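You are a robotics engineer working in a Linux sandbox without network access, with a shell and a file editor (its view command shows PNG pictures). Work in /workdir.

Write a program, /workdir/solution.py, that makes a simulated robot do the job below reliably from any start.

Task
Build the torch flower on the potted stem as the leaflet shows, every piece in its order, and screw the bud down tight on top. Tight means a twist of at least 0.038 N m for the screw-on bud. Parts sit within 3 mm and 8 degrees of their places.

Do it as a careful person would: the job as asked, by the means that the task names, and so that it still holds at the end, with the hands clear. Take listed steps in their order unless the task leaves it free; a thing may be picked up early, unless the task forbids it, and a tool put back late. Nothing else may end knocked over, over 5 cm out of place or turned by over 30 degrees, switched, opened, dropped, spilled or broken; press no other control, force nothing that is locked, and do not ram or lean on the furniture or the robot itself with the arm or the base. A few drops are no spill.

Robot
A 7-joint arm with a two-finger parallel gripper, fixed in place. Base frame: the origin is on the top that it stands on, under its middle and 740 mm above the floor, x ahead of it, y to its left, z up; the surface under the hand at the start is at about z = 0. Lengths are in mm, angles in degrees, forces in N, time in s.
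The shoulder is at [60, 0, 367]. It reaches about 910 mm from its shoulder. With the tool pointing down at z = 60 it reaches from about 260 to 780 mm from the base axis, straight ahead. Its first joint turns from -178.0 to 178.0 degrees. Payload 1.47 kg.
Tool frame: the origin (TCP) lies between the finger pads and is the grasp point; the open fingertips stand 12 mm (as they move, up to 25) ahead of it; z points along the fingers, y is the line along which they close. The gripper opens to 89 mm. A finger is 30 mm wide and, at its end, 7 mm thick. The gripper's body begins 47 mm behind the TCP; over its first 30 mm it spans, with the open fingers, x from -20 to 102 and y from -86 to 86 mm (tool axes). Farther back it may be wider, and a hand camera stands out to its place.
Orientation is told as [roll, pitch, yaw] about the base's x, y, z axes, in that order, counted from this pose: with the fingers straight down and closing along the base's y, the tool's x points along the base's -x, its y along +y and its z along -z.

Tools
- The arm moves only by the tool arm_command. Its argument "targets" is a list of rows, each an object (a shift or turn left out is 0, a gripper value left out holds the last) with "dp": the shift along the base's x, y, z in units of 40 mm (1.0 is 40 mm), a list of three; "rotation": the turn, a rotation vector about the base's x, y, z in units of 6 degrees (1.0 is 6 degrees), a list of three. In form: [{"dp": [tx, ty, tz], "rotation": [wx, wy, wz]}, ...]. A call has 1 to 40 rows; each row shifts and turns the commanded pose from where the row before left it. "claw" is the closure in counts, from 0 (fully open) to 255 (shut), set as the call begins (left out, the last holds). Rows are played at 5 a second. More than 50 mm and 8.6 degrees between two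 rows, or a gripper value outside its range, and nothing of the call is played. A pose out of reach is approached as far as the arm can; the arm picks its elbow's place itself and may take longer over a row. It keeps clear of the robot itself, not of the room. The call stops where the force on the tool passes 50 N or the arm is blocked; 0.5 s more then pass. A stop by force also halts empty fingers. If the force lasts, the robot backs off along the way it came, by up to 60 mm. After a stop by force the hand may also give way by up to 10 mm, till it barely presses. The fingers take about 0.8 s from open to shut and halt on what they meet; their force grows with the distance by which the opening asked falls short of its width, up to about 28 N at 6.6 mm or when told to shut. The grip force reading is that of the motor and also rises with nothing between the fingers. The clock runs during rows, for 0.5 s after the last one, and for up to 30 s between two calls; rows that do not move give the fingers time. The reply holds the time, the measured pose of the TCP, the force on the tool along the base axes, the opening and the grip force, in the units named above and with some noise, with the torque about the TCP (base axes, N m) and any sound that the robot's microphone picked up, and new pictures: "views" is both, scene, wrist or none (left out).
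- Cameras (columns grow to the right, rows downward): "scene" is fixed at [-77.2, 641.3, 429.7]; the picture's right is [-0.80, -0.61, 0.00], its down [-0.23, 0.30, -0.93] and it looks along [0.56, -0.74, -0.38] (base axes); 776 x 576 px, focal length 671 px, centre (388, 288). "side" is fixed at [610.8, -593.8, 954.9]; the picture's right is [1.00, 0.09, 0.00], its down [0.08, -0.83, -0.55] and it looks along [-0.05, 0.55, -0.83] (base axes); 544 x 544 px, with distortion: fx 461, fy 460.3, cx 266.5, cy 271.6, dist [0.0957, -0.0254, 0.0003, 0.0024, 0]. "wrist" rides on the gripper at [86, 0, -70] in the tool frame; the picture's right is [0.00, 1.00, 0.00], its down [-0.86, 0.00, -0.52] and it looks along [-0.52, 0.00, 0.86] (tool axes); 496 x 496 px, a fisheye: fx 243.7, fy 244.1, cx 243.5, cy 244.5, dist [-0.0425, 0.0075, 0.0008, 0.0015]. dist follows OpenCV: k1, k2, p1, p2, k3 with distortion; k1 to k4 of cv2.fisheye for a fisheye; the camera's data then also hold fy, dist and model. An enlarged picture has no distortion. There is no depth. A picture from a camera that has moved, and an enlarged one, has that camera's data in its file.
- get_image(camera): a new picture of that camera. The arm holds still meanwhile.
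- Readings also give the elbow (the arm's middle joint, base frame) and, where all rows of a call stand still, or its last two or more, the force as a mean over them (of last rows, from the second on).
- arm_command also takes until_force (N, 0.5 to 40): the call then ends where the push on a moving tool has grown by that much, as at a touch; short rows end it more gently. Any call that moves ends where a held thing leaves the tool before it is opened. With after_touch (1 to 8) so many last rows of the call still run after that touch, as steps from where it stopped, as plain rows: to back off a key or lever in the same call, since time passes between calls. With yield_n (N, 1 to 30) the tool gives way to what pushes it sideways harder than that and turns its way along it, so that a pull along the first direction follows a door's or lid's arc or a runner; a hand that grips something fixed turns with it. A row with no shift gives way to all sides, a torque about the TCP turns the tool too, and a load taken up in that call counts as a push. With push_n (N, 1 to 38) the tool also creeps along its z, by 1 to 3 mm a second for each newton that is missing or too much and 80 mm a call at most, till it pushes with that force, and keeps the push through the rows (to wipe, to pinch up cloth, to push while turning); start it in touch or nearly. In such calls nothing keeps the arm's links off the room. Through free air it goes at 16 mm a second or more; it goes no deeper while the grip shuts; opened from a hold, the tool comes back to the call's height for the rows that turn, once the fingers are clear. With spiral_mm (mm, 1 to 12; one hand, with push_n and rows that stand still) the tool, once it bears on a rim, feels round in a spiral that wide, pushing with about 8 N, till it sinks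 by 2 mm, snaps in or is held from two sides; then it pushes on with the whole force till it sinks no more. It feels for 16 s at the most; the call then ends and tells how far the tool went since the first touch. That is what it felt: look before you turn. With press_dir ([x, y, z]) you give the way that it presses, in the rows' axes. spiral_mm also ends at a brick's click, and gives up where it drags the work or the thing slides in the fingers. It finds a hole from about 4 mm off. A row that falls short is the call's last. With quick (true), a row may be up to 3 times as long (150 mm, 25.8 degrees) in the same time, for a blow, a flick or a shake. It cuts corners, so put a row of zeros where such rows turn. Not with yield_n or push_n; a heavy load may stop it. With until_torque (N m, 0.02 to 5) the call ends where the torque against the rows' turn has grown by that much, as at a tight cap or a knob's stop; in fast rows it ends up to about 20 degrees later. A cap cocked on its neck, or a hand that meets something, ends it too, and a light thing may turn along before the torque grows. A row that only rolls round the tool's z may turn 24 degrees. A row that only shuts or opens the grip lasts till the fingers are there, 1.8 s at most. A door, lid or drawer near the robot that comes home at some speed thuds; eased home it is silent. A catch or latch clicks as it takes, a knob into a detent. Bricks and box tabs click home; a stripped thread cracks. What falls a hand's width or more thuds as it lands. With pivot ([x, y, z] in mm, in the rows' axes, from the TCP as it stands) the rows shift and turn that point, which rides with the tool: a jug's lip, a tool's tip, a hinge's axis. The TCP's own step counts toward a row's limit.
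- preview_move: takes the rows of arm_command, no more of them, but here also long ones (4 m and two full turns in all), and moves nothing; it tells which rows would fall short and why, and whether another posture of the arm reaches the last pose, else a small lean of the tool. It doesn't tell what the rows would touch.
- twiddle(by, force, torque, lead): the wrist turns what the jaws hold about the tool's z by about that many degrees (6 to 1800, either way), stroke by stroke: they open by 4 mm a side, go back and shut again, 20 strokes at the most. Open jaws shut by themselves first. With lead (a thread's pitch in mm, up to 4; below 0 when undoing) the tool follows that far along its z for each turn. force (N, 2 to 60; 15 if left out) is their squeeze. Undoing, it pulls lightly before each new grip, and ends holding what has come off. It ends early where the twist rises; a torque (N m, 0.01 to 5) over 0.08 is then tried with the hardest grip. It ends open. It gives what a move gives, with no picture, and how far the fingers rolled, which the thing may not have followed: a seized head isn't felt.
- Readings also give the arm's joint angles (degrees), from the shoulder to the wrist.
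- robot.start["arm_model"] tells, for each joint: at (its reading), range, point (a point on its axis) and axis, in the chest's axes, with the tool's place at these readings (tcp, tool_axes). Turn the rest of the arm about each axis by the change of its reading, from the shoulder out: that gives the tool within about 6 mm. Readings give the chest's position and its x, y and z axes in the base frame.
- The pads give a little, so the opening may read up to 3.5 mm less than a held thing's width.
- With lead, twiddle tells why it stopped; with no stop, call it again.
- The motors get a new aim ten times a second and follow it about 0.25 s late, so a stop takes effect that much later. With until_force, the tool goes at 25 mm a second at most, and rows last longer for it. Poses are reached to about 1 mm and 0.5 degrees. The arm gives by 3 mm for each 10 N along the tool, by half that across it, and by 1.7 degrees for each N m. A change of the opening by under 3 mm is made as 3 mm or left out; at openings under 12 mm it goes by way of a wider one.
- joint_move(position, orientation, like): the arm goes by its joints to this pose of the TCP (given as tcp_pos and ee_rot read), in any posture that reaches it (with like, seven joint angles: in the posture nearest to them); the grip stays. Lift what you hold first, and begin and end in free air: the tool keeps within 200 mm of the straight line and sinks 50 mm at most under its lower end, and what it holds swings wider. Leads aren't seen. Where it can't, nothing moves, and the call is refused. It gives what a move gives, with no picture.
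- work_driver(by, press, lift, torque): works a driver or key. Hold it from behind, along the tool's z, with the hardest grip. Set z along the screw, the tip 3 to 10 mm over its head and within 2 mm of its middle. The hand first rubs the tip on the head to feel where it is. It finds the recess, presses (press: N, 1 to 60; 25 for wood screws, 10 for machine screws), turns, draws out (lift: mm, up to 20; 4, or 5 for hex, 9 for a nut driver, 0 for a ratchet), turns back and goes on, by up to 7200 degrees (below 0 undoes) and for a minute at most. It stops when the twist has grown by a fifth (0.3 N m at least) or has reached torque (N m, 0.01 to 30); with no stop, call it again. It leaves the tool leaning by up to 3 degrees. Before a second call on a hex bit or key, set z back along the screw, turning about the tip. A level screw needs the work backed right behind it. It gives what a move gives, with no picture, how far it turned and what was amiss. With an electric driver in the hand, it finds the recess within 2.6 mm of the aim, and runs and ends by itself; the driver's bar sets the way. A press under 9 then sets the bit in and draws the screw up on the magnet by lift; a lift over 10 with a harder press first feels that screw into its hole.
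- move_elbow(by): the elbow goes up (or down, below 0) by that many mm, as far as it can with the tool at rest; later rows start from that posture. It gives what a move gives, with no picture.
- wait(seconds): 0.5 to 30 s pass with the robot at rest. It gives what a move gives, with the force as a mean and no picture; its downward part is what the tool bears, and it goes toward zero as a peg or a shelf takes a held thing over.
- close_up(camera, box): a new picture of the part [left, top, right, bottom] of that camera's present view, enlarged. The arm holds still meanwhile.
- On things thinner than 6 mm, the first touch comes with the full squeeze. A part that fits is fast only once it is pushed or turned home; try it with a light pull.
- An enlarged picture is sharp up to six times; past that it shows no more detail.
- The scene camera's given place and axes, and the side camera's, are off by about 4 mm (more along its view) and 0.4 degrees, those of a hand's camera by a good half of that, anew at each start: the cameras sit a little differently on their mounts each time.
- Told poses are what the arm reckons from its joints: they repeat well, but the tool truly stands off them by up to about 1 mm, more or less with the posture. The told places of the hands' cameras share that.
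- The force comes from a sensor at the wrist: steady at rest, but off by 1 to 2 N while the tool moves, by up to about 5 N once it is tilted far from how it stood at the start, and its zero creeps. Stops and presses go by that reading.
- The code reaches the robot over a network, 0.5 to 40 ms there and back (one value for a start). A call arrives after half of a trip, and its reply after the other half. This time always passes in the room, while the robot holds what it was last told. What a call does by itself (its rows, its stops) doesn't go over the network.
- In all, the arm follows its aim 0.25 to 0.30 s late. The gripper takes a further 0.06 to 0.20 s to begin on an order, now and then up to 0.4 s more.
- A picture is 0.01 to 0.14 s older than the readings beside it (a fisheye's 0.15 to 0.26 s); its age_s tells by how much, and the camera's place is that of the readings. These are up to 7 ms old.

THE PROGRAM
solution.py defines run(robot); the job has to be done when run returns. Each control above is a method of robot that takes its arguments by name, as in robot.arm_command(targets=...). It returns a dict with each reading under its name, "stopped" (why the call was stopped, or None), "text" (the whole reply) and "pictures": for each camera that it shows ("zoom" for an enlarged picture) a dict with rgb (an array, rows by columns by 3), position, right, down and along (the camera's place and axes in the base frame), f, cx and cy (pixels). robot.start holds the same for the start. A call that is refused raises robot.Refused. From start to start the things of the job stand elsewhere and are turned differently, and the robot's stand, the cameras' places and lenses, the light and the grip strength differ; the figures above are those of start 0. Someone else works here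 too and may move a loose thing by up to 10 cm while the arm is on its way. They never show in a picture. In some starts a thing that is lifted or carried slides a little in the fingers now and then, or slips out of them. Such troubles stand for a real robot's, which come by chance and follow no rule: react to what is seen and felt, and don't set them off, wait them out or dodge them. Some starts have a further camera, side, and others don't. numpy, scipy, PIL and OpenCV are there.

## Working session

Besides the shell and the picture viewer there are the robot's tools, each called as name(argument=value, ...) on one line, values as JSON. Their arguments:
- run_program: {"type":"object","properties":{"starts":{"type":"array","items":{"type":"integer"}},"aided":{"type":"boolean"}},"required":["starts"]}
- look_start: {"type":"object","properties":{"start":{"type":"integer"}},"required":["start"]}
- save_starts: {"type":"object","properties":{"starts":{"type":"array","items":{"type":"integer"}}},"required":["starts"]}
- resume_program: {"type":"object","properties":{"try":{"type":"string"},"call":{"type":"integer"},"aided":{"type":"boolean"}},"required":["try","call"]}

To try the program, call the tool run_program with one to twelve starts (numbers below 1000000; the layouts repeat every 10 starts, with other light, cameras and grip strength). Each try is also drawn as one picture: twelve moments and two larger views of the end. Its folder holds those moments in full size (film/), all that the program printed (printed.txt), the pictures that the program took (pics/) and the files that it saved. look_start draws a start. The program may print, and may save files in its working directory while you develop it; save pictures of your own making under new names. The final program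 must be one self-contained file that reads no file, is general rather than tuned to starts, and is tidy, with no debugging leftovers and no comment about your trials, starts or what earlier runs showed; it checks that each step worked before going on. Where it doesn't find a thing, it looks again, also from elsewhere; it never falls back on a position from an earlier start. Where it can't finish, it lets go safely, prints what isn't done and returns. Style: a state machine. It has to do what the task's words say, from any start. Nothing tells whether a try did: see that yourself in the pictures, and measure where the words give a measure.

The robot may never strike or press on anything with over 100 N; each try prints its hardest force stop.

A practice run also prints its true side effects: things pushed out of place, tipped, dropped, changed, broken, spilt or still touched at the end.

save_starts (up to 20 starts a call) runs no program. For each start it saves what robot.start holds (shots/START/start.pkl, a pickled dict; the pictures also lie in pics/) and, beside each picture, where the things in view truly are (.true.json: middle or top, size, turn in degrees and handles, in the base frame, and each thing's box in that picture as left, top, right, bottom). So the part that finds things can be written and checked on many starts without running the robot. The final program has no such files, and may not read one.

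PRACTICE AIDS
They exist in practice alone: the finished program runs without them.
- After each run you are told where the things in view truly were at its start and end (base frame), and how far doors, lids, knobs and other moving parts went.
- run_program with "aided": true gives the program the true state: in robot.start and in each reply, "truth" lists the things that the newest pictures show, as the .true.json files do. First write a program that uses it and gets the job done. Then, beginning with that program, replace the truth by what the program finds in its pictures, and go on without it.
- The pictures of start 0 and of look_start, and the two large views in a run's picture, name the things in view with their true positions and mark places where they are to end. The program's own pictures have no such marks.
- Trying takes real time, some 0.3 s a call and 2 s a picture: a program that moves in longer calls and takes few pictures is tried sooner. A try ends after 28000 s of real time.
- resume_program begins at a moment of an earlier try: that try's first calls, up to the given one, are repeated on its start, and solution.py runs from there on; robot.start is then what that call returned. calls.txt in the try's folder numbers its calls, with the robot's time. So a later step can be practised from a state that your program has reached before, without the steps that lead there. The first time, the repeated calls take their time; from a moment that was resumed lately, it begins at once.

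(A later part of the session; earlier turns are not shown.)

```bash
cd /workdir && wc -l src/*.py && cat src/g_job.py
```

```text
   112 src/a_geometry.py
   207 src/b_shapes.py
   149 src/c_hand.py
   562 src/d_vision.py
   352 src/e_plan.py
   213 src/f_robot.py
   559 src/g_job.py
  2154 total


# ---------------------------------------------------------------------------------------------
# The job, as a state machine.
# ---------------------------------------------------------------------------------------------

State = enum.Enum("State", "SURVEY CHOOSE SEARCH REACH PICK CARRY THREAD RELEASE INSPECT ADJUST "
                           "SET_DOWN SCREW REGRIP STROKE TIGHTEN RECOVER FINISH GIVE_UP END")

MOST_PLANS, MOST_SURVEYS, MOST_PROBES, MOST_STROKES = 12, 10, 12, 36
YAW_TOLERANCES = (3.2, 4, 5, 6, 7)  # what passes after no, one, two ... adjustments
HEIGHT_TOLERANCE = 2.5
BUD_ENTRY, BUD_GRIP, BUD_OPENING, BUD_PRESS = 5.0, 276.0, 36.0, 1.3
FREE_RUN, WRIST_TRAVEL = 6 * 360 - 35.0, 115.0  # the turn before the bud begins to bear; the stroke
BEARING_TWIST, TIGHT_TWIST, MOST_TWIST = 0.025, 0.065, 0.09


def station(bearing, radius, lean, height=316.0):
    """A pose from which the hand camera looks down on the table."""
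    return pose(BASE) @ turn(UP, bearing) @ pose((radius, 0, height)) @ tool_axes(180, lean)


def upright_fit(spread, rise=0.01):
    """The spread for a thing that stands upright."""
    return 0.01, 0.01, 0.01, spread, spread, rise


class Feeler:
    """Where the stem may be, as seen from where it was thought to be, while a bore feels for it."""

    SLIDES, ENTERS = 0.6, 1.8

    def __init__(self, least_known):
        self.places = lattice(np.arange(-4.5, 4.6, 0.3), np.arange(-4.5, 4.6, 0.3), [0])
        along = self.places @ least_known
        spread = norm(self.places) ** 2 - 0.6 * along ** 2
        self.belief = (1 + spread / 0.5) ** -2.5

    def likeliest(self, radius):
        near = above(-norm(self.places[:, None] - self.places), -radius, 0.8)
        return self.places[(near @ self.belief).argmax()]

    def stopped(self, offset, entered):
        """Takes note of a try that met the stem's tip, or entered and caught on its side."""
        off = norm(self.places[:, :2] - offset[:2])
        missed = above(off, self.ENTERS, 1.0)
        self.belief *= 0.02 + (above(off, self.SLIDES, 0.7) * (1 - missed) if entered else missed)


def upright(where):
    """A nearly upright pose without its tilt."""
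    return placed(turn(UP, heading(where)), where[:3, 3])


class Job:
    def __init__(self, robot):
        self.hand = Hand(robot)
        self.fixed = np.zeros((2 * Ground.COUNT,) * 2, np.float32)
        self.pot, self.loose, self.stack, self.facing = None, [], [], 0.0
        self.plan = self.chosen = self.held = self.on_stem = self.last_seen = self.fault = None
        self.tried, self.plans_made, self.surveys, self.adjustments = [], 0, 0, 0
        self.strokes, self.turned, self.unloaded, self.tight = 0, 0.0, 0.0, False

    def run(self, state=State.SURVEY):
        while state is not State.END:
            try:
                state = getattr(self, state.name.lower())()
            except Slipped:
                state = self.after_slip()
            except (Blocked, self.hand.robot.Refused):
                state = {State.GIVE_UP: State.FINISH, State.FINISH: State.END}.get(state, State.RECOVER)

    # What is known -------------------------------------------------------------------------

    @property
    def kind(self):
        return LEAFLET[len(self.stack)][0]

    @property
    def level(self):
        return SOIL + sum(kind.rise for kind, _ in LEAFLET[:len(self.stack)])

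    def plant(self, stem=True):
        if self.pot is None:
            return []
        own = [Thing(POT, self.pot)]
        if stem:
            own += [Thing(STEM, self.pot)] + [self.on_stem] * bool(self.on_stem)
        return own + [Thing(thing.kind, self.pot @ thing.pose) for thing in self.stack]

    def room(self, without=None, stem=True, snug=False):
        return Room(self.fixed, self.plant(stem) + [t for t in self.loose if t is not without], snug)

    def seats(self):
        """Every pose on the stem that is right for the piece in turn; the bow sets the facing."""
        kind, yaw = LEAFLET[len(self.stack)]
        level = STEM_TOP - BUD_ENTRY if kind is BUD else self.level
        return raised(self.pot, level) @ turn(UP, self.facing + yaw) @ spins(MOSS if kind is BOW else kind)

    def nearest_seat(self, where):
        seats = self.seats()
        if len(seats) > 9:
            return placed(upright(where), seats[0, :3, 3])
        return seats[angle_between(seats, where).argmin()]

    def go(self, target, like=None):
        if like is None:
            like = self.hand.arm.postures(target[None])[0][0]
        if self.hand.held_width:
            self.hand.travel(target, like, self.room(), carry(self.held, self.kind.points[::9]))
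        else:
            self.hand.travel(target, like, self.room())

    def next_piece(self, placed_thing):
        self.stack.append(Thing(placed_thing.kind, inverse(self.pot) @ placed_thing.pose))
        self.on_stem, self.last_seen, self.tried, self.plans_made, self.adjustments = None, None, [], 0, 0
        return State.CHOOSE

    # Finding things ------------------------------------------------------------------------

    def scan(self, stations, around=None):
        """Wide pictures from the stations, and enlarged ones of what looks like parts."""
        wide, tiles = [], []
        self.hand.open(0)
        for target in stations:
            try:
                self.go(target)
            except Blocked:
                continue
            wide.append(self.hand.look())
            if self.pot is None:
                self.hand.lens.learn_cast(wide)
            known = self.plant() * bool(self.stack) + self.loose
            tiles += [self.hand.look_at(*tile) for tile in worth_enlarging(wide[-1], known, around)]
        return wide, tiles

    def missing(self):
        kinds = [kind for kind, _ in LEAFLET[len(self.stack):]]
        for thing in self.loose:
            kinds.remove(thing.kind)
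        return sorted(kinds, key=lambda kind: -kind.extent)

    def take_stock(self, views, around=None):
        for kind in self.missing():
            found = find_part(kind, views, self.plant() + self.loose, around,
                              0.6 if self.surveys < 3 else 0.5)
            if found:
                self.loose.append(found)

    def survey(self):
        """Looks over the whole table for the pot, the parts and what is in the way."""
        self.surveys += 1
        if self.surveys > MOST_SURVEYS:
            return self.fail("the pot or a part was not found")
        side = 1 if self.surveys % 2 else -1
        outer = [station(side * b, 412, 28) for b in np.arange(105, -106, -35) - 9 * (self.surveys // 2 % 2)]
        inner = [station(side * b, 360, -8) for b in np.arange(-88, 89, 35) + 7 * (self.surveys % 3 - 1)]
        wide, tiles = self.scan(outer + inner)
        ground = Ground(wide)
        if not wide or not self.find_pot(ground, tiles + wide):
            return State.SURVEY
        if not self.hand.lens.calibrated and not self.calibrate(tiles):
            return State.SURVEY
        self.take_stock(tiles)
        self.fixed = Room.fixtures(ground.furniture(), ground.boards(tiles), self.plant() + self.loose)
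        return State.CHOOSE

    def find_pot(self, ground, views):
        """Tells whether the pot shows anywhere; under the flower, only a little of it does."""
        best, enough = None, 0.3
        for guess in [self.pot] * bool(self.stack) + list(ground.pots()):
            flower = [Thing(thing.kind, guess @ thing.pose) for thing in self.stack]
            fit = Fit(POT, guess, closest(views, guess[:3, 3] + 30 * UP)[:8], 6, upright_fit(10), flower)
            if fit.match > enough:
                best, enough = fit, fit.match + 0.15 * (guess is self.pot)
        if best:
            self.pot = pose((*best.pose[:2, 3], 0))
        return best is not None

    def calibrate(self, tiles):
        """Looks at the stem and the pot from three sides, to learn where the camera sits."""
        hand, (soil, tip) = self.hand, self.pot[:3, 3] + np.outer((SOIL, STEM_TOP), UP)
        pots, stems = closest(tiles, soil)[:8], []
        hand.open(WIDEST)
        for side in (60, 180, 300):
            self.go(placed(tool_axes(azimuth(tip) + side, 0), tip + 45 * UP))
            stems.append(hand.look_at(tip - 6 * UP, 14))
            pots.append(hand.look_at(soil, 55))
        self.pot = calibrate(hand.lens, self.pot, [(POT, v) for v in pots] + [(STEM, v) for v in stems])
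        tops = [Fit(stem_above(210), self.pot, [view], 1.5, upright_fit(0.3)) for view in stems]
        hand.lens.calibrated = min(top.match for top in tops) > 0.4
        if not hand.lens.calibrated:
            hand.lens.seat = np.eye(4)
        return hand.lens.calibrated

    def search(self):
        """Looks from nearby for a part that is not where it was, and then everywhere."""
        around, self.last_seen = self.last_seen, None
        if around is None:
            return State.SURVEY
        radius = norm((around - BASE)[:2])
        reach = np.clip(radius, 340, 520)
        lean = np.clip(24 + (radius - reach) / 12, 8, 40)
        stations = [station(azimuth(around) + side, reach, lean, 290) for side in (-16, 0, 16)]
        self.take_stock(self.scan(stations, around)[1], around)
        return State.CHOOSE

    def lose(self, thing):
        self.loose, self.last_seen = [t for t in self.loose if t is not thing], thing.middle
        return State.SEARCH

    # Taking a part -------------------------------------------------------------------------

    def plans(self, things):
        """Lists of plans for any of some parts, from the most to the least wanted sort."""
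        arm, tried = self.hand.arm, self.tried
        for snug in (False, True):
            rooms = [(thing, self.room(thing, True, snug), self.room(thing, False, snug)) for thing in things]
            yield [Planner(arm, self.seats(), *both, tried, False).best(thing) for thing, *both in rooms]
            yield [plan_aside(arm, room, thing, tried, True) for thing, room, _ in rooms]
        yield [plan_aside(arm, room, thing, tried, False) for thing, room, _ in rooms]

    def choose(self):
        """Plans the grasp of the piece that is next on the leaflet."""
        self.plans_made += 1
        if self.plans_made > MOST_PLANS:
            return self.fail("it could not be put on the stem")
        things = [thing for thing in self.loose if thing.kind is self.kind]
        if not things:
            return State.SEARCH
        plans = next(filter(any, self.plans(things)), None)
        if plans is None:
            return self.lose(things[0])
        self.plan, self.chosen = min(zip(plans, things), key=lambda p: p[0].cost if p[0] else math.inf)
        return State.REACH

    def reach(self):
        """Goes near the part and makes sure that it still lies as planned."""
        plan = self.plan
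        self.tried.append(plan.pick)
        self.hand.open(plan.jaws.opening)
        self.go(backed_off(plan.pick), plan.over_pick)
        self.tried.pop()
        view = self.hand.look_at(plan.thing.middle, self.kind.extent + 12)
        others = [thing for thing in self.loose if thing is not self.chosen]
        fit = Fit(self.kind, plan.thing.pose, [view], 4, (2, 2, 3, 2, 2, 0.5), others)
        shift, angle = misfit(self.kind, plan.thing.pose, fit.pose)
        if fit.match < 0.4 or shift > 3.5 or angle > 8:
            return self.lose(self.chosen)
        plan.pick = shifted(plan.pick, fit.middle - plan.thing.middle)
        plan.thing = fit
        return State.PICK

    def take(self, plan):
        """Feels its way onto the part and grips it; leaves it be if that does not go as planned."""
        hand = self.hand
        hand.move(backed_off(plan.pick))
        hand.feel([(plan.pick @ pose((0, 0, -9)), 5), (raised(plan.pick, -0.6), 1.5)])
        if distance(hand.tool, plan.pick) < 4.5 and hand.grip(plan.jaws.width, self.kind.soft):
            self.held = inverse(hand.tool) @ plan.thing.pose
            self.held[1, 3] -= carry(self.held, self.kind.middle[None])[0, 1]
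            return True
        self.tried.append(plan.pick)
        hand.let_go(plan.jaws.opening)
        return False

    def pick(self):
        hand, plan = self.hand, self.plan
        if not self.take(plan):
            return self.lose(self.chosen)
        self.loose.remove(self.chosen)
        self.tried.append(plan.pick)
        lifted = raised(hand.tool, 14)
        out = way_out(np.concatenate([plan.thing.points, carry(lifted, plan.jaws.skin)]))
        if hand.feel([(lifted, 4), (shifted(lifted, out), 5)], 12):
            return State.SET_DOWN
        if plan.to_stem:
            return State.CARRY
        plan.thing = Thing(self.kind, plan.home @ self.held)
        plan.pick, plan.over_pick = plan.home, plan.over_home
        return State.SET_DOWN

    def set_down(self):
        """Lays the part back where it came from, or where the arm stands if it cannot get there."""
        hand, plan = self.hand, self.plan
        if distance(hand.tool, plan.pick) > 30:
            with contextlib.suppress(Blocked):
                self.go(raised(backed_off(plan.pick), 25), plan.over_pick)
                hand.feel([(raised(plan.pick, 25), 5)])
        part = Thing(self.kind, hand.aim @ self.held)
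        hand.feel([(raised(hand.aim, plan.thing.points[:, 2].min() - part.points[:, 2].min()), 2)])
        part = Thing(self.kind, hand.tool @ self.held)
        hand.let_go(plan.jaws.opening)
        return self.lose(part)

    # Putting it on the stem ----------------------------------------------------------------

    def see_held(self):
        """Measures how the part lies between the fingers; tells whether it was made out."""
        kind = self.kind.squeezed(self.held[1, :3], self.hand.opening)
        view = self.hand.look_at(Thing(kind, self.hand.tool @ self.held).middle, kind.extent + 14)
        about = pose((0, 0, tip_reach(self.hand.opening) - 4))
        best = Fit(kind, view.tool @ self.held, [view], 3, (2, 4, 6, 0.8, 1, 0.8), frame=view.tool)
        enough = best.match + 0.15
        for swung, slid in itertools.product((0, 14, -14, 30, -30), (0, 6, 12)):
            if best.match > 0.85:
                break
            guess = pose((0, 0, slid)) @ about @ turn(EY, swung) @ inverse(about) @ self.held
            fit = Fit(kind, view.tool @ guess, [view], 4, (2, 6, 6, 2.5, 1, 2.5), frame=view.tool)
            best = fit if fit.match > max(enough, best.match) else best
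        self.held = inverse(view.tool) @ best.pose
        return best.match > 0.4

    def home(self):
        """The tool's pose that has the held part on its seat."""
        return self.nearest_seat(self.plan.home @ self.held) @ inverse(self.held)

    def lookout(self, tool, side):
        """A pose over the stem, just so far off that neither hand nor part hides the stem's top."""
        arm, load, eye = self.hand.arm, carry(self.held, self.kind.points[::3]), CAMERA[:3, 3]
        shaft = self.pot[:3, 3] + lattice([-4, 4], [-4, 4], STEM_TOP - np.arange(0, 26, 5))
        least = 90 if self.kind is SLEEVE else 30
        offsets = lattice(side * np.arange(least, 110, 6), np.arange(-120, 121, 15))
        offsets = offsets[norm(offsets).argsort()] @ [tool[:3, 1], np.cross(tool[:3, 1], UP)]
        for leaning in between(tool, placed(tool_axes(back_of(tool), 25), tool[:3, 3]), (0, 0.35, 0.7, 1)):
            poses = shifted(self.over_stem(leaning), offsets)
            joints, reached = arm.solve(poses, self.plan.over_home)
            for there in poses[reached & (arm.strain(joints) < 3)]:
                seen = carry(inverse(there), shaft)
                if not (behind_hand(seen, self.hand.opening).any()
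                        or (unit(seen - eye) @ unit(load - eye).T).max() > 0.9995):
                    return there
        return self.over_stem(tool)

    def over_stem(self, tool):
        return aloft(tool, np.concatenate([self.plan.jaws.skin, carry(self.held, self.kind.points)]))

    def carry(self):
        """Brings the part over the stem, and measures both as they stand."""
        hand = self.hand
        tip = self.pot[:3, 3] + (STEM_TOP - 10) * UP
        self.go(self.lookout(self.plan.home, 1), self.plan.over_home)
        views = [hand.look_at(tip, 20)]
        if not self.see_held() or angle_between(self.home(), self.plan.home) > 40:
            return State.SET_DOWN
        hand.move(self.lookout(self.home(), -1), rest=1)
        views.append(hand.look_at(tip, 20))
        top = stem_above(max(self.level + 2, 210))
        stem = Fit(top, self.pot, views, 1.6, upright_fit(1, 0.5))
        if stem.match < 0.75:
            stem = max(stem, Fit(top, self.pot, views, 5, upright_fit(4, 0.5)), key=lambda fit: fit.match)
        if stem.match < 0.5:
            return self.lose_stem()
        self.pot = pose((*stem.pose[:2, 3], 0))
        return State.THREAD

    def lose_stem(self):
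        self.set_down()
        return State.SURVEY

    def thread(self):
        """Feels for the stem with the bore, then slides the part down as far as the hand can go."""
        hand, is_bud = self.hand, self.kind is BUD
        hand.move(self.over_stem(self.home()))
        feeler = Feeler(np.cross(hand.tool[:3, 1], UP))
        seat_level, clear, entered = self.seats()[0, 2, 3], STEM_TOP + 5, False
        for _ in range(MOST_PROBES):
            line = shifted(self.home(), feeler.likeliest(Feeler.SLIDES * (1 + is_bud)))
            lowest = max(0, STEM_TOP - self.level - stem_room(self.held, hand.opening),
                         0.5 - self.room(stem=False).hand_gap(line[None], self.plan.jaws.skin)[0])
            ready = raised(line, clear - seat_level)
            past = raised(line, -2 if is_bud else np.clip(seat_level + lowest - STEM_TOP, -17, -6)
                          + STEM_TOP - seat_level)
            hand.move(ready, rest=not entered)
            caught = hand.feel([(past, 1.6)], 3.5)
            base = (hand.tool @ self.held)[:3, 3]
            entered = base[2] < STEM_TOP - 3.4
            if not caught or (entered and is_bud):
                break
            feeler.stopped(base - self.pot[:3, 3], entered)
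            clear = base[2] + 2.5 if entered else STEM_TOP + 5
            hand.move(raised(hand.aim, clear - base[2]), rest=not entered)
            if not entered and not self.see_held():
                return State.SET_DOWN
        if not entered:
            return self.lose_stem()
        self.on_stem = Thing(self.kind, self.home() @ self.held)
        if not caught and not is_bud:
            end = raised(line, min(lowest, hand.aim[2, 3] - line[2, 3]))
            hand.feel([(raised(end, min(5, hand.aim[2, 3] - end[2, 3])), 5), (end, 1.2)], 5)
        return State.RELEASE

    def release(self):
        self.last_seen = self.hand.tool[:3, 3]
        self.on_stem = Thing(self.kind, self.nearest_seat(self.hand.tool @ self.held))
        self.hand.let_go(self.plan.jaws.opening)
        return State.INSPECT

    def see_on_stem(self):
        """The piece in turn as it sits on the stem, or None if it is not there."""
        kind, seat, hand = self.kind, self.on_stem.pose, self.hand
        hand.level = CARRY_LEVEL + 35 * (kind is BUD)
        hand.rise(self.room())
        hand.open(WIDEST)
        views = []
        over = station(azimuth(seat[:3, 3]), norm((seat[:3, 3] - BASE)[:2]) - 25, 15, 290)
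        over = raised(over, hand.level - CARRY_LEVEL)
        self.go(shifted(over, 55 * over[:3, 1]))
        views.append(hand.look_at(self.on_stem.middle, kind.extent + 14))
        hand.move(shifted(over, -55 * over[:3, 1]), rest=1)
        views.append(hand.look_at(self.on_stem.middle, kind.extent + 14))
        period = 360 / kind.folds if kind.folds else 1
        yaws = sorted(np.arange(-period / 2, period / 2, 12) + period / 2 % 12, key=abs) if kind.folds else [0]
        best = None
        for rise, yaw in itertools.product((0, 7), yaws):
            fit = Fit(kind, raised(seat, rise) @ turn(UP, yaw), views, 4, (3, 3, 12, 0.8, 0.8, 3))
            best = max(best or fit, fit, key=lambda fit: fit.match)
            if best.match > 0.8:
                break
        return best if best.match > 0.5 else None

    def inspect(self):
        """Checks that the piece is on the stem, down on the one before and rightly turned."""
        found = self.on_stem = self.see_on_stem()
        if found is None:
            self.hand.level = CARRY_LEVEL
            return State.SEARCH
        seat = self.nearest_seat(found.pose)
        if self.kind is BUD:
            return State.FINISH if self.tight and found.pose[2, 3] < self.level + 3 else State.SCREW
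        if (abs(wrap(heading(found.pose) - heading(seat))) > YAW_TOLERANCES[self.adjustments]
                or found.pose[2, 3] - seat[2, 3] > HEIGHT_TOLERANCE):
            if self.adjustments + 1 == len(YAW_TOLERANCES):
                return self.fail("it does not sit right on the stem")
            return State.ADJUST
        if self.kind is BOW:
            self.facing = heading(seat)
        return self.next_piece(Thing(self.kind, placed(upright(found.pose), seat[:3, 3])))

    def adjust(self):
        """Takes the piece again where it sits, and turns it or presses it to its place."""
        hand, seat = self.hand, self.nearest_seat(self.on_stem.pose)
        self.adjustments += 1
        rise = self.on_stem.pose[2, 3] - seat[2, 3]
        thing = Thing(self.kind, placed(upright(self.on_stem.pose),
                                        seat[:3, 3] + rise * (rise > HEIGHT_TOLERANCE) * UP))
        room = self.room(stem=False)
        plan = Planner(hand.arm, seat[None], room, room, self.tried, True).best(thing)
        if plan is None:
            self.adjustments = len(YAW_TOLERANCES) - 1
            return State.INSPECT
        self.plan = plan
        hand.open(plan.jaws.opening)
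        self.go(backed_off(plan.pick), plan.over_pick)
        if not self.take(plan):
            return State.INSPECT
        hand.pause()
        self.see_held()
        error = wrap(heading(seat) - heading(hand.tool @ self.held))
        axis = pose((hand.tool @ self.held)[:3, 3])
        turned = axis @ turn(UP, np.linspace(0, error, 2 + int(abs(error) / 3))) @ inverse(axis) @ hand.aim
        hand.feel([(tool, 3) for tool in turned]
                  + [(raised(turned[-1], seat[2, 3] - thing.pose[2, 3]), 2)], 6)
        self.see_held()
        return State.RELEASE

    # The bud, and the end ------------------------------------------------------------------

    def screw(self):
        """Brings the open hand down over the bud, with the wrist wound back."""
        hand, axis = self.hand, self.pot[:3, 3]
        grip = placed(tool_axes(azimuth(axis) + WRIST_TRAVEL - 180, 0), axis + BUD_GRIP * UP)
        self.tight, self.strokes = False, self.strokes + 1
        if self.strokes > MOST_STROKES:
            return self.fail("it did not come tight")
        hand.open(BUD_OPENING)
        self.go(raised(grip, 45))
        return State.INSPECT if hand.feel([(grip, 5)], 3) else State.REGRIP

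    def regrip(self):
        """Takes the bud anew, centred on it by sight so that the pot stays flat on the table."""
        hand = self.hand
        self.strokes += 1
        hand.open(BUD_OPENING)
        views = [hand.look_at(self.on_stem.middle, 42)]
        if hand.wrist > WRIST_TRAVEL - 35:
            hand.roll(-WRIST_TRAVEL - hand.wrist, 20)
            views.append(hand.look_at(self.on_stem.middle, 42))
        bud = Fit(BUD, upright(self.on_stem.pose), views, 4, upright_fit(3, 0.5))
        if bud.match < 0.5 or self.strokes > MOST_STROKES:
            return State.INSPECT
        self.on_stem, self.pot, hand.aim = bud, placed(self.pot, (*bud.pose[:2, 3], 0)), hand.tool
        hand.move(placed(tool_axes(hand.back, 0), self.pot[:3, 3] + BUD_GRIP * UP), rest=1)
        self.unloaded = hand.steady_twist()
        if not hand.grip(2 * BUD.grips[0][0]):
            hand.open(BUD_OPENING)
            return State.INSPECT
        hand.move(raised(hand.aim, -BUD_PRESS))
        return State.STROKE if self.turned < FREE_RUN - 10 else State.TIGHTEN

    def stroke(self):
        """Runs the bud down the thread, as far as the wrist goes or till it begins to bear."""
        hand, start = self.hand, self.hand.back
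        free = hand.roll(min(WRIST_TRAVEL - hand.wrist, FREE_RUN - self.turned), 7, 0.04)
        self.turned += (start - hand.back + 10) % 360 - 10
        return State.REGRIP if free else State.TIGHTEN

    def tighten(self):
        """Presses the pot harder on the table and turns on by small steps, measuring the twist."""
        hand, start, twists = self.hand, self.hand.back, [0.0, 0.0]
        hand.move(raised(hand.aim, -BUD_PRESS * np.clip(1 + (self.turned - FREE_RUN) / 30, 1, 2.5)))
        for _ in range(7):
            hand.roll(2 if max(twists) > BEARING_TWIST else 4, 1)
            twists.append(hand.twist - self.unloaded)
            if np.mean(twists[-3:]) > TIGHT_TWIST or (twists[-1] > MOST_TWIST
                                                      and twists[-2] > BEARING_TWIST):
                self.tight = True
                hand.let_go(BUD_OPENING)
                return State.INSPECT
        self.turned += wrap(start - hand.back)
        return State.REGRIP

    def after_slip(self):
        """A part that left the fingers over the stem may be on it; else it has to be found."""
        self.last_seen = (self.hand.tool @ self.held)[:3, 3]
        return State.RELEASE if norm(self.last_seen[:2] - self.pot[:2, 3]) < 15 else State.SEARCH

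    def recover(self):
        """After a move that did not get through: lets go of what is held, and goes on from there."""
        self.plans_made += 1
        if self.plans_made > MOST_PLANS:
            return self.fail("the arm could not get there")
        self.hand.retreat()
        if self.hand.held_width:
            return State.RELEASE if self.on_stem else State.SET_DOWN
        if self.on_stem:
            return State.INSPECT
        return State.SURVEY if self.pot is None else State.CHOOSE

    def fail(self, fault):
        self.fault = fault
        return State.GIVE_UP

    def give_up(self):
        names = ", ".join(kind.name for kind, _ in LEAFLET[len(self.stack):])
        print(f"Not done: {names}. Stopped at the {self.kind.name}: {self.fault}.")
        if self.hand.held_width:
            self.set_down()
        return State.FINISH

    def finish(self):
        """Takes the open hand up and away."""
        self.hand.rise(self.room())
        self.hand.open(WIDEST)
        return State.END


def run(robot):
    Job(robot).run()
```

```bash
cd /workdir && grep -n "off \|aimbase\|probe\|STATE\|state" runs/036_start91/log.txt | head -60 | cut -c1-200; ls runs/036_start91
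```

```text
3:     off [-0.3, -0.2, -0.2] 0.2deg base [-0.4, -0.2, 262.4] aimbase [-0.0, 0.0] tilt 0.2
5:     off [-1.0, 0.3, 0.3] 0.2deg base [-1.1, 0.3, 242.3] aimbase [-0.0, 0.0] tilt 0.2
7:     off [-0.1, -0.4, -0.0] 0.2deg base [-0.2, -0.4, 236.9] aimbase [-0.0, 0.0] tilt 0.2
9:     off [-0.4, -0.3, -0.4] 0.2deg base [-0.5, -0.3, 241.6] aimbase [-0.0, 0.0] tilt 0.2
12:     off [-0.4, -0.1, -0.2] 0.2deg base [1.4, -0.1, 241.8] aimbase [1.8, 0.0] tilt 0.3
14:     off [-0.3, -0.3, -0.0] 0.2deg base [1.5, -0.3, 225.9] aimbase [1.8, 0.0] tilt 0.3
16:     off [-0.3, -0.3, -0.5] 0.2deg base [1.5, -0.3, 227.9] aimbase [1.8, 0.0] tilt 0.3
18:     off [-0.5, 0.2, 0.5] 0.2deg base [1.0, 0.8, 228.9] aimbase [1.5, 0.6] tilt 0.3
20:     off [-0.4, -0.1, 0.1] 0.2deg base [1.1, 0.5, 220.1] aimbase [1.5, 0.6] tilt 0.3
22:     off [-0.4, -0.4, 0.4] 0.2deg base [1.1, 0.2, 114.4] aimbase [1.5, 0.6] tilt 0.3
calls.txt
film
film.png
log.pkl
log.txt
pics
printed.txt
snaps.pkl
solution.py
```

```bash
cd /workdir && cat src/a_geometry.py src/b_shapes.py src/c_hand.py
```

```text
import contextlib
import copy
import dataclasses
import enum
import functools
import itertools
import math

import cv2
import numpy as np
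from scipy.interpolate import CubicSpline
from scipy.linalg import block_diag
from scipy.spatial.transform import Rotation

# ---------------------------------------------------------------------------------------------
# Geometry.  A pose is a 4 x 4 matrix; most helpers also take stacks of them.
# ---------------------------------------------------------------------------------------------

EY, UP = np.eye(3)[1:]
FINGERS_DOWN = np.diag([-1.0, 1.0, -1.0])


def norm(v):
    return np.linalg.norm(v, axis=-1)


def unit(v):
    v = np.asarray(v, float)
    return v / (norm(v)[..., None] + 1e-12)


def rotation(vector):
    """Rotation matrices for rotation vectors in radians."""
    vector = np.asarray(vector, float)
    return Rotation.from_rotvec(vector.reshape(-1, 3)).as_matrix().reshape(vector.shape + (3,))


def rotation_vector(matrix):
    return Rotation.from_matrix(matrix.reshape(-1, 3, 3)).as_rotvec().reshape(matrix.shape[:-1])


def pose(position=(0, 0, 0), axes=np.eye(3)):
    position, axes = np.asarray(position, float), np.asarray(axes, float)
    out = np.zeros(np.broadcast_shapes(position.shape[:-1], axes.shape[:-2]) + (4, 4))
    out[..., :3, :3], out[..., :3, 3], out[..., 3, 3] = axes, position, 1.0
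    return out


def turn(axis, degrees):
    return pose(axes=rotation(np.radians(degrees)[..., None] * np.asarray(axis, float)))


def inverse(p):
    axes = np.swapaxes(p[..., :3, :3], -1, -2)
    return pose(-(axes @ p[..., :3, 3:])[..., 0], axes)


def carry(p, points):
    """Points (n x 3) moved by a pose, or by each of a stack of poses."""
    return points @ np.swapaxes(p[..., :3, :3], -1, -2) + p[..., None, :3, 3]


def shifted(p, by):
    return pose(by) @ p


def raised(p, by):
    return shifted(p, np.asarray(by, float)[..., None] * UP)


def placed(p, position):
    return pose(position, p[..., :3, :3])


def angle_between(p, q):
    trace = np.sum(p[..., :3, :3] * q[..., :3, :3], axis=(-1, -2))
    return np.degrees(np.arccos(np.clip((trace - 1) / 2, -1, 1)))


def distance(p, q):
    return norm(p[..., :3, 3] - q[..., :3, 3])


def tilt(p):
    """Angle between a pose's z and the vertical."""
    return np.degrees(np.arccos(np.clip(p[..., 2, 2], -1, 1)))


def heading(p):
    """Turn of a nearly upright pose about the vertical."""
    return np.degrees(np.arctan2(p[..., 1, 0] - p[..., 0, 1], p[..., 0, 0] + p[..., 1, 1]))


def wrap(degrees, period=360.0):
    return (degrees + period / 2) % period - period / 2


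def between(p, q, shares):
    """Poses on the straight way from p to q."""
    shares = np.asarray(shares, float)[..., None]
    spin = rotation(shares * rotation_vector(q[:3, :3] @ p[:3, :3].T))
    return pose(p[:3, 3] + shares * (q[:3, 3] - p[:3, 3]), spin @ p[:3, :3])


def squared_up(columns):
    u, _, vt = np.linalg.svd(np.array(columns, float).T)
    return u @ vt


def lattice(*axes):
    return np.stack(np.meshgrid(*axes, indexing="ij"), -1).reshape(-1, len(axes)).astype(float)


# ---------------------------------------------------------------------------------------------
# The kit.  A part's frame has its origin under the hub, z along the bore, x through a petal.
# ---------------------------------------------------------------------------------------------

BORE, THREAD_PITCH = 3.6, 1.0
SOIL, STEM_TOP, POT_RADIUS = 42.0, 237.0, 46.0
BOARD_TOP, BOARD_SIZES = 18.0, ((244, 280), (270, 300))


class Mesh:
    """A surface made of tubes: grids of points whose rings are closed."""

    def __init__(self, tubes):
        quads, edges, neighbours = [], [], []
        vertex_count = quad_count = 0
        for tube in tubes:
            rings, around = tube.shape[:2]
            v = np.arange(rings * around).reshape(rings, around) + vertex_count
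            q = np.arange((rings - 1) * around).reshape(rings - 1, around) + quad_count
            w = np.roll(v, -1, 1)
            quads.append(np.dstack([v[:-1], w[:-1], w[1:], v[1:]]).reshape(-1, 4))
            for edge, beside in (((w[:-1], w[1:]), 1), ((v[1:], w[1:]), 0)):
                edges.append(np.dstack(edge).reshape(-1, 2))
                neighbours.append(np.dstack([q, np.roll(q, -1, beside)]).reshape(-1, 2))
            vertex_count += v.size
            quad_count += q.size
        self.vertices = np.concatenate([tube.reshape(-1, 3) for tube in tubes])
        self.quads, self.edges, self.neighbours = map(np.concatenate, (quads, edges, neighbours))

    def surface(self, spacing):
        """Points that cover the surface evenly."""
        found = []
        for a, b, c, d in self.vertices[self.quads]:
            s, t = (np.linspace(0, 1, int(max(norm(e), norm(f)) * 1.5 / spacing) + 2)
                    for e, f in ((b - a, c - d), (d - a, c - b)))
            s, t = s[:, None, None], t[:, None]
            found.append(((a + s * (b - a)) * (1 - t) + (d + s * (c - d)) * t).reshape(-1, 3))
        found = np.concatenate(found)
        return found[np.unique(np.round(found / spacing), axis=0, return_index=True)[1]]


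def spline(knots, count):
    return CubicSpline(np.linspace(0, 1, len(knots)), knots)(np.linspace(0, 1, count))


def revolved(profile, sides=24):
    radius, z = np.array(profile, float).T[..., None]
    angle = np.linspace(0, 2 * np.pi, sides, endpoint=False)
    return np.dstack([radius * np.cos(angle), radius * np.sin(angle), z + 0 * angle])


def hub(radius, height, sides=24):
    return revolved([(BORE, 0), (radius, 0), (radius, height), (BORE, height), (BORE, 0)], sides)


def petals(count, radii, heights, half_widths, bend, curl):
    """A ring of thin petals; bend wraps them round the axis and curl lifts their edges."""
    r, z, w = spline(np.c_[radii, heights, half_widths + [0]], 11).T[..., None]
    y = w * np.array([-1, -0.5, 0, 0.5, 1, 0.5, 0, -0.5])
    lift = curl * y * y / 100 + np.minimum(w, 1) * 0.15 * np.array([0, 1, 1, 1, 0, -1, -1, -1])
    arc = bend * y / r
    slope = unit(np.gradient(np.c_[r, z], axis=0))
    petal = np.dstack([r - y * np.sin(arc / 2) * np.sinc(arc / 2 / np.pi) - lift * slope[:, 1:],
                       y * np.sinc(arc / np.pi), z + lift * slope[:, :1]])
    return [petal @ turn(UP, 360 * k / count)[:3, :3].T for k in range(count)]


def ribbons(knots, count):
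    """A band that stands on edge along a curve, and its mirror image."""
    line = spline(knots, count)
    side = unit(np.gradient(line, axis=0))[:, ::-1] * [0.15, -0.15]
    band = np.stack([np.c_[line + s * side, np.full(count, z)]
                     for s, z in ((1, 2.2), (1, 9.8), (-1, 9.8), (-1, 2.2))], 1)
    ends = band.mean(1, keepdims=True).repeat(4, 1)
    band = np.concatenate([ends[:1], band, ends[-1:]])
    return [band, band * [-1, 1, 1]]


class Kind:
    """One sort of part.

    colour, tint: its colour family and its usual log chroma.
    rise:         what it adds to the height of the stack.
    folds:        how often it repeats in a turn (0: it is round).
    grips:        where the pads may bear: (half width, lowest z, highest z, headings of the hand).
    two_way:      it is the same after half a turn about its y.
    soft:         it gives in a grip.
    """

    def __init__(self, name, tubes, colour, tint=None, rise=0, folds=0, grips=(), two_way=False,
                 soft=False):
        self.name, self.colour, self.tint, self.rise = name, colour, tint, rise
        self.folds, self.grips, self.two_way, self.soft = folds, grips, two_way, soft
        self.mesh = Mesh(tubes)
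        self.radius = norm(self.mesh.vertices[:, :2]).max()
        self.height = self.mesh.vertices[:, 2].max()
        self.middle = self.height / 2 * UP
        self.extent = norm(self.mesh.vertices - self.middle).max()
        self.cell = self.extent / 14
        self.points = self.mesh.surface(min(2.0, 0.7 * self.cell))

    def squeezed(self, along, opening):
        """The same part as it looks between fingers that close along a direction."""
        if not self.soft:
            return self
        other, share = copy.copy(self), 1 - min(1, opening / (2 * self.grips[0][0]))
        other.mesh = copy.copy(self.mesh)
        other.mesh.vertices = self.mesh.vertices @ (np.eye(3) - share * np.outer(along, along))
        return other


ALL_ROUND = np.arange(0, 360, 15)

MOSS = Kind("moss disc", [hub(27, 9, 40)], "green", (-0.21, -1.45), 9, 0,
            [(27, 0, 9, ALL_ROUND)], two_way=True)
BOW = Kind("ribbon bow",
           [hub(7, 12), *ribbons([(3.1, -5.2), (11.4, -13.1), (15.9, -24.9)], 6),
            *ribbons([(6.5, 2.4), (14.9, 9.9), (22, 11.9), (30.4, 8), (32.9, 2), (31, -4.6),
                      (24.8, -6), (15.3, -3.6), (6, -1.1)], 17)],
           "yellow", (0.28, -1.8), 12, 1,
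           [(33.2, 2.2, 9.8, np.array([90, 270])), (10.5, 2.2, 12, np.array([0, 180]))], two_way=True)
LEAVES = Kind("leaf pair",
              [hub(8, 14), *petals(2, [6.9, 20.3, 32.9, 46.1, 59.3, 72.3],
                                   [3.5, 7.9, 12, 15.7, 15.5, 12.8],
                                   [1.9, 12.2, 14.8, 13.8, 9.2], 0, -0.2)],
              "green", (-0.51, -2.3), 14, 2, [(8, 0, 14, ALL_ROUND)])
SLEEVE = Kind("stem sleeve", [hub(6.85, 16)], "green", (-0.63, -1.9), 16, 0,
              [(6.85, 0, 16, ALL_ROUND)], two_way=True)
CALYX = Kind("calyx",
             [hub(8, 12), *petals(5, [7, 10.3, 14.2, 17.7, 20.6, 24.4],
                                  [1.7, 3.7, 5.8, 7.5, 7.8, 7.4],
                                  [1.1, 4.5, 5.9, 5.5, 3.9], 0.3, 0.8)],
             "green", (-0.64, -2.2), 12, 5, [(8, 0, 12, ALL_ROUND)])
LARGE_WHORL = Kind("large whorl",
                   [hub(8, 15), *petals(7, [7, 19, 29, 40.3, 50.7, 60.2],
                                        [2, 4, 6.2, 6.3, 4.9, 1.6],
                                        [3, 9.5, 12.5, 13.2, 10], 0.3, 1.2)],
                   "pink", (2.45, 2.1), 15, 7, [(8, 0, 15, ALL_ROUND)])
MEDIUM_WHORL = Kind("medium whorl",
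                    [hub(8, 15), *petals(7, [7, 16, 25.4, 34.8, 43.5, 52.2],
                                         [2, 4.9, 7.2, 9.8, 12.1, 11.2],
                                         [3, 8, 11.5, 12.2, 9.6], 0.2, 0.6)],
                    "pink", (2.87, 2.4), 15, 7, [(8, 0, 15, ALL_ROUND)])
SMALL_WHORL = Kind("small whorl",
                   [hub(8, 15), *petals(6, [7, 15.8, 24.5, 32.2, 37.8, 43.2],
                                        [2.1, 3.4, 7.6, 13.3, 19.1, 22.1],
                                        [3.1, 8.3, 11.5, 12.1, 9.5], 0.4, 1.6)],
                   "pink", (2.52, 1.14), 15, 6, [(8, 0, 15, ALL_ROUND)])
WIDE_CUP = Kind("wide petal cup",
                [hub(8, 15), *petals(6, [7, 16.2, 22.8, 25.5, 27, 29.5],
                                     [2.3, 5.5, 12.3, 18.3, 25.6, 33.1],
                                     [4, 11, 14, 14.1, 10.4], 0.8, 0.1)],
                "pink", (1.73, 0.78), 15, 6, [(26.7, 17, 28, np.arange(0, 360, 60))], soft=True)
MEDIUM_CUP = Kind("medium petal cup",
                  [hub(8, 15), *petals(6, [7, 13.9, 19.2, 21.7, 22.9, 25.3],
                                       [2.3, 5.2, 11.8, 18.5, 26.1, 34.1],
                                       [4, 9.3, 12.8, 12.2, 8.8], 0.9, -0.2)],
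                  "pink", (0.65, 0.12), 15, 6, [(22.7, 17, 28, np.arange(0, 360, 60))], soft=True)
NARROW_CUP = Kind("narrow petal cup",
                  [hub(8, 15), *petals(5, [7, 12.8, 16.5, 18.1, 18.9, 20.8],
                                       [2.1, 5.3, 12.2, 18.9, 26.1, 34.1],
                                       [5, 10.1, 12.5, 12.3, 8.7], 1, -0.3)],
                  "beige", (0.17, -0.24), 15, 5, [(20, 17, 28, np.arange(18, 360, 36))], soft=True)
BUD = Kind("screw-on bud",
           [revolved([(0, 8), (3, 8), (3, 0), (7.5, 0), *zip(
               spline([7.5, 12.3, 12.9, 13, 11.3, 6.8, 0], 13), np.linspace(11.7, 56.8, 13))])],
           "pink", (1.0, 0.33), 0, 0, [(13.2, 20, 38, ALL_ROUND)])

POT = Kind("pot", [revolved([(0, 0), (36.6, 0), (41.9, 31.9), (POT_RADIUS, 31.9), (POT_RADIUS, 41),
                             (44.1, SOIL), (0, SOIL)], 40)], "clay")


def stem_above(low):
    shaft = [(3, z) for z in np.linspace(low, STEM_TOP - 2.1, 12)]
    return Kind("stem", [revolved([(0, low), *shaft, (1.8, STEM_TOP), (0, STEM_TOP)])], "stem")


def board_top(halves):
    corners = np.array([(1, 1), (-1, 1), (-1, -1), (1, -1)]) * halves
    rim = np.linspace(corners, np.roll(corners, -1, 0), 20, endpoint=False, axis=1).reshape(-1, 2)
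    rings = [np.c_[(1 - abs(s)) * rim, np.full(len(rim), BOARD_TOP + s / 20)] for s in np.linspace(1, -1, 15)]
    return Kind("board", [np.array(rings)], "wood")


STEM = stem_above(SOIL)

# The leaflet: the pieces from the soil up, each with its turn about the stem from the bow's.
LEAFLET = [(MOSS, 0), (BOW, 0), (LEAVES, 0), (SLEEVE, 0), (LEAVES, 90), (SLEEVE, 0), (CALYX, 0),
           (LARGE_WHORL, 28.6), (MEDIUM_WHORL, 3), (SMALL_WHORL, 55.5), (WIDE_CUP, 23.5),
           (MEDIUM_CUP, 48), (NARROW_CUP, 26), (BUD, 0)]


class Thing:
    """A part and where it is."""

    def __init__(self, kind, where):
        self.kind, self.pose = kind, where

    @property
    def middle(self):
        return carry(self.pose, self.kind.middle[None])[0]

    @property
    def points(self):
        return carry(self.pose, self.kind.points)


# ---------------------------------------------------------------------------------------------
# The hand and the arm.
# ---------------------------------------------------------------------------------------------

WIDEST = 88.9
LEAST_BEND = math.radians(32)  # with a straighter elbow the arm falls short of its aim
CAMERA = pose((85.65, 0, -70.2), np.array([[0, 1, 0], [-0.85564, 0, -0.51757],
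                                           [-0.51757, 0, 0.85564]]).T)
BODY_BOXES = np.array([
    [(-21, -52, -75), (29, 52, -47)], [(-30, -52, -110), (34, 52, -75)],
    [(-38, -52, -150), (38, 52, -110)], [(-57, -18, -121), (-30, 18, -79)],
    [(-42, -58, -175), (42, 58, -150)], [(-44, -44, -200), (44, 44, -175)],
    [(74, -20, -97), (97, 20, -70)], [(86, -20, -90), (103, 20, -64)],
    [(95, -20, -95), (109, 20, -72)], [(34, -12, -125), (58, 12, -103)],
    [(58, -12, -112), (80, 12, -90)]], float)
FOREARM = np.array([(0, -10), (0, 60), (55, 58), (105, 40), (155, 12), (215, 0), (275, 0)], float)


def tip_reach(opening):
    """How far the fingertips stand ahead of the TCP."""
    return math.sqrt(55 ** 2 - (opening / 2 - 9) ** 2) - 29.9


def finger_boxes(opening, closing_to=None):
    """The room that the fingers take, on their way to a smaller opening if one is given."""
    closing_to = opening if closing_to is None else closing_to
    inner, outer, tip = closing_to / 2, opening / 2, max(tip_reach(opening), tip_reach(closing_to))
    one = np.array([[(-15, inner, tip - 45), (15, outer + 7, tip)],
                    [(-10, inner, tip - 45), (10, outer + 13, tip - 10)],
                    [(-18, inner + 2, tip - 58), (18, outer + 28, tip - 38)],
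                    [(-18, inner + 2, tip - 85), (18, outer + 44, tip - 55)]])
    return np.concatenate([one, np.sort(one * [1, -1, 1], axis=1)])


def hand_boxes(opening, closing_to=None):
    return np.concatenate([finger_boxes(opening, closing_to), BODY_BOXES])


def box_skin(boxes, spacings):
    """Points on the faces of boxes."""
    found = []
    for (low, high), spacing in zip(boxes, spacings):
        points = lattice(*(np.linspace(a, b, int((b - a) / spacing) + 2) for a, b in zip(low, high)))
        found.append(points[(np.isclose(points, low) | np.isclose(points, high)).any(1)])
    return np.concatenate(found)


def hand_skin(opening, closing_to=None):
    """Points on the hand, with a margin round all but the fingers' ends."""
    margins = np.array([0, 1, 3, 4] * 2 + [5] * len(BODY_BOXES))[:, None, None] * [[-1], [1]]
    return box_skin(hand_boxes(opening, closing_to) + margins,
                    [6, 9, 14, 18] * 2 + [20] * len(BODY_BOXES))


def box_gap(points, boxes):
    """Distance of points from the nearest box, negative inside."""
    gap = np.inf
    for low, high in boxes:
        beyond = np.maximum(low - points, points - high)
        gap = np.minimum(gap, norm(np.maximum(beyond, 0)) + np.minimum(beyond.max(-1), 0))
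    return gap


def tool_axes(back, lean):
    """The tool with its camera away from the heading 'back', leaning the body towards it."""
    return turn(UP, back) @ turn(EY, lean) @ pose(axes=FINGERS_DOWN)


def back_of(tool):
    return heading(tool @ pose(axes=FINGERS_DOWN))


class Arm:
    """Kinematics for stacks of joint vectors (radians)."""

    def __init__(self, start):
        model, chest = start["arm_model"], np.array(start["chest position"])
        self.zero, self.limits = np.radians(model["at"]), np.radians(model["range"])
        self.points, self.axes = np.array(model["point"]) + chest, unit(model["axis"])
        self.tool = pose(np.array(model["tcp"]) + chest, squared_up(model["tool_axes"]))
        self.shoulder = self.points[1]

    def forward(self, joints):
        """The tool's pose, and a point on each joint's axis with that axis."""
        spins = rotation((joints - self.zero)[..., None] * self.axes)
        links = pose(self.points - (spins @ self.points[..., None])[..., 0], spins)
        chain, points, axes = np.eye(4), [], []
        for i in range(7):
            chain = chain @ links[..., i, :, :]
            points.append(chain[..., :3, :3] @ self.points[i] + chain[..., :3, 3])
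            axes.append(chain[..., :3, :3] @ self.axes[i])
        return chain @ self.tool, np.stack(points, -2), np.stack(axes, -2)

    def solve(self, targets, joints, rounds=40):
        """Joints near the given ones, elbow up, for each target; and which of them reach it."""
        joints = np.array(np.broadcast_to(joints, targets.shape[:-2] + (7,)))
        for n in range(rounds + 1):
            tool, points, axes = self.forward(joints)
            error = np.concatenate([(targets[..., :3, 3] - tool[..., :3, 3]) / 300, rotation_vector(
                targets[..., :3, :3] @ np.swapaxes(tool[..., :3, :3], -1, -2))], -1)
            if n == rounds:
                return joints, norm(error) < 0.003
            levers = np.cross(axes, tool[..., None, :3, 3] - points) / 300
            columns = np.concatenate([levers, axes], -1)
            rows = np.swapaxes(columns, -1, -2)
            drift = -joints * [0, 0, 0.3, 0, 0, 0, 0] * (n < rounds - 8)
            left = error[..., None] - rows @ drift[..., None]
            step = drift + (columns @ np.linalg.solve(rows @ columns + 1e-3 * np.eye(6), left))[..., 0]
            step /= np.maximum(1, 2 * np.abs(step).max(-1, keepdims=True))
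            joints = np.clip(joints + step, self.limits[:, 0] + 0.05, self.limits[:, 1] - 0.05)

    def bent_to(self, joints, place):
        """The posture with the same wrist that has the tool at a place."""
        for _ in range(15):
            tool, points, axes = self.forward(joints)
            levers = np.cross(axes, tool[:3, 3] - points).T * [1, 1, 0, 1, 0, 0, 0]
            joints = joints + np.clip(np.linalg.pinv(levers, 0.03) @ (place - tool[:3, 3]), -0.2, 0.2)
            joints = np.clip(joints, self.limits[:, 0] + 0.05, self.limits[:, 1] - 0.05)
        return joints

    def postures(self, targets):
        """The plainest posture for each target, and its strain (infinite: out of reach)."""
        wrist = targets[..., :3, 3] - 247 * targets[..., :3, 2] - self.shoulder
        swing = np.arctan2(wrist[..., 1], wrist[..., 0])
        roll = np.radians(wrap(np.degrees(swing) - back_of(targets) - 180))
        seeds = np.tile([0, 0.2, 0, 1.9, 0, 1.0, 0], (4,) + swing.shape + (1,))
        seeds[..., 0], seeds[..., 6] = swing, np.clip(roll, -2.6, 2.6)
        seeds[1, ..., 5] = -0.5
        seeds[2:, ..., 4] = np.reshape([1.2, -1.2], (2,) + (1,) * swing.ndim)
        joints, reached = self.solve(np.broadcast_to(targets, (4,) + targets.shape), seeds)
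        strain = np.where(reached & (np.abs(joints[..., 4]) < 1.8), self.strain(joints), np.inf)
        best = strain.argmin(0)
        return np.take_along_axis(joints, best[None, ..., None], 0)[0], strain.min(0)

    def strain(self, joints):
        """Grows near the joints' stops, with a swung elbow and with a stretched or folded arm."""
        spare = np.minimum(joints - self.limits[:, 0], self.limits[:, 1] - joints)
        return (np.sum(np.maximum(0, 1 - spare / 0.35), -1) * 2 + 2 * np.abs(joints[..., 2])
                + 0.3 * np.abs(joints[..., 4]) + 4 * np.maximum(0, 1 - joints[..., 3]) ** 2
                + 4 * np.maximum(0, joints[..., 3] - 2.7))

    def links(self, joints):
        """Centres of the balls that hold the wrist and the forearm, which bulges to one side."""
        tool, points, axes = self.forward(joints)
        forearm = points[..., 5:6, :] - FOREARM @ axes[..., 4:6, :]
        last = carry(tool, np.outer((-205, -260), UP))
        return np.concatenate([forearm, last, (last + points[..., 5:6, :]) / 2], -2)
```

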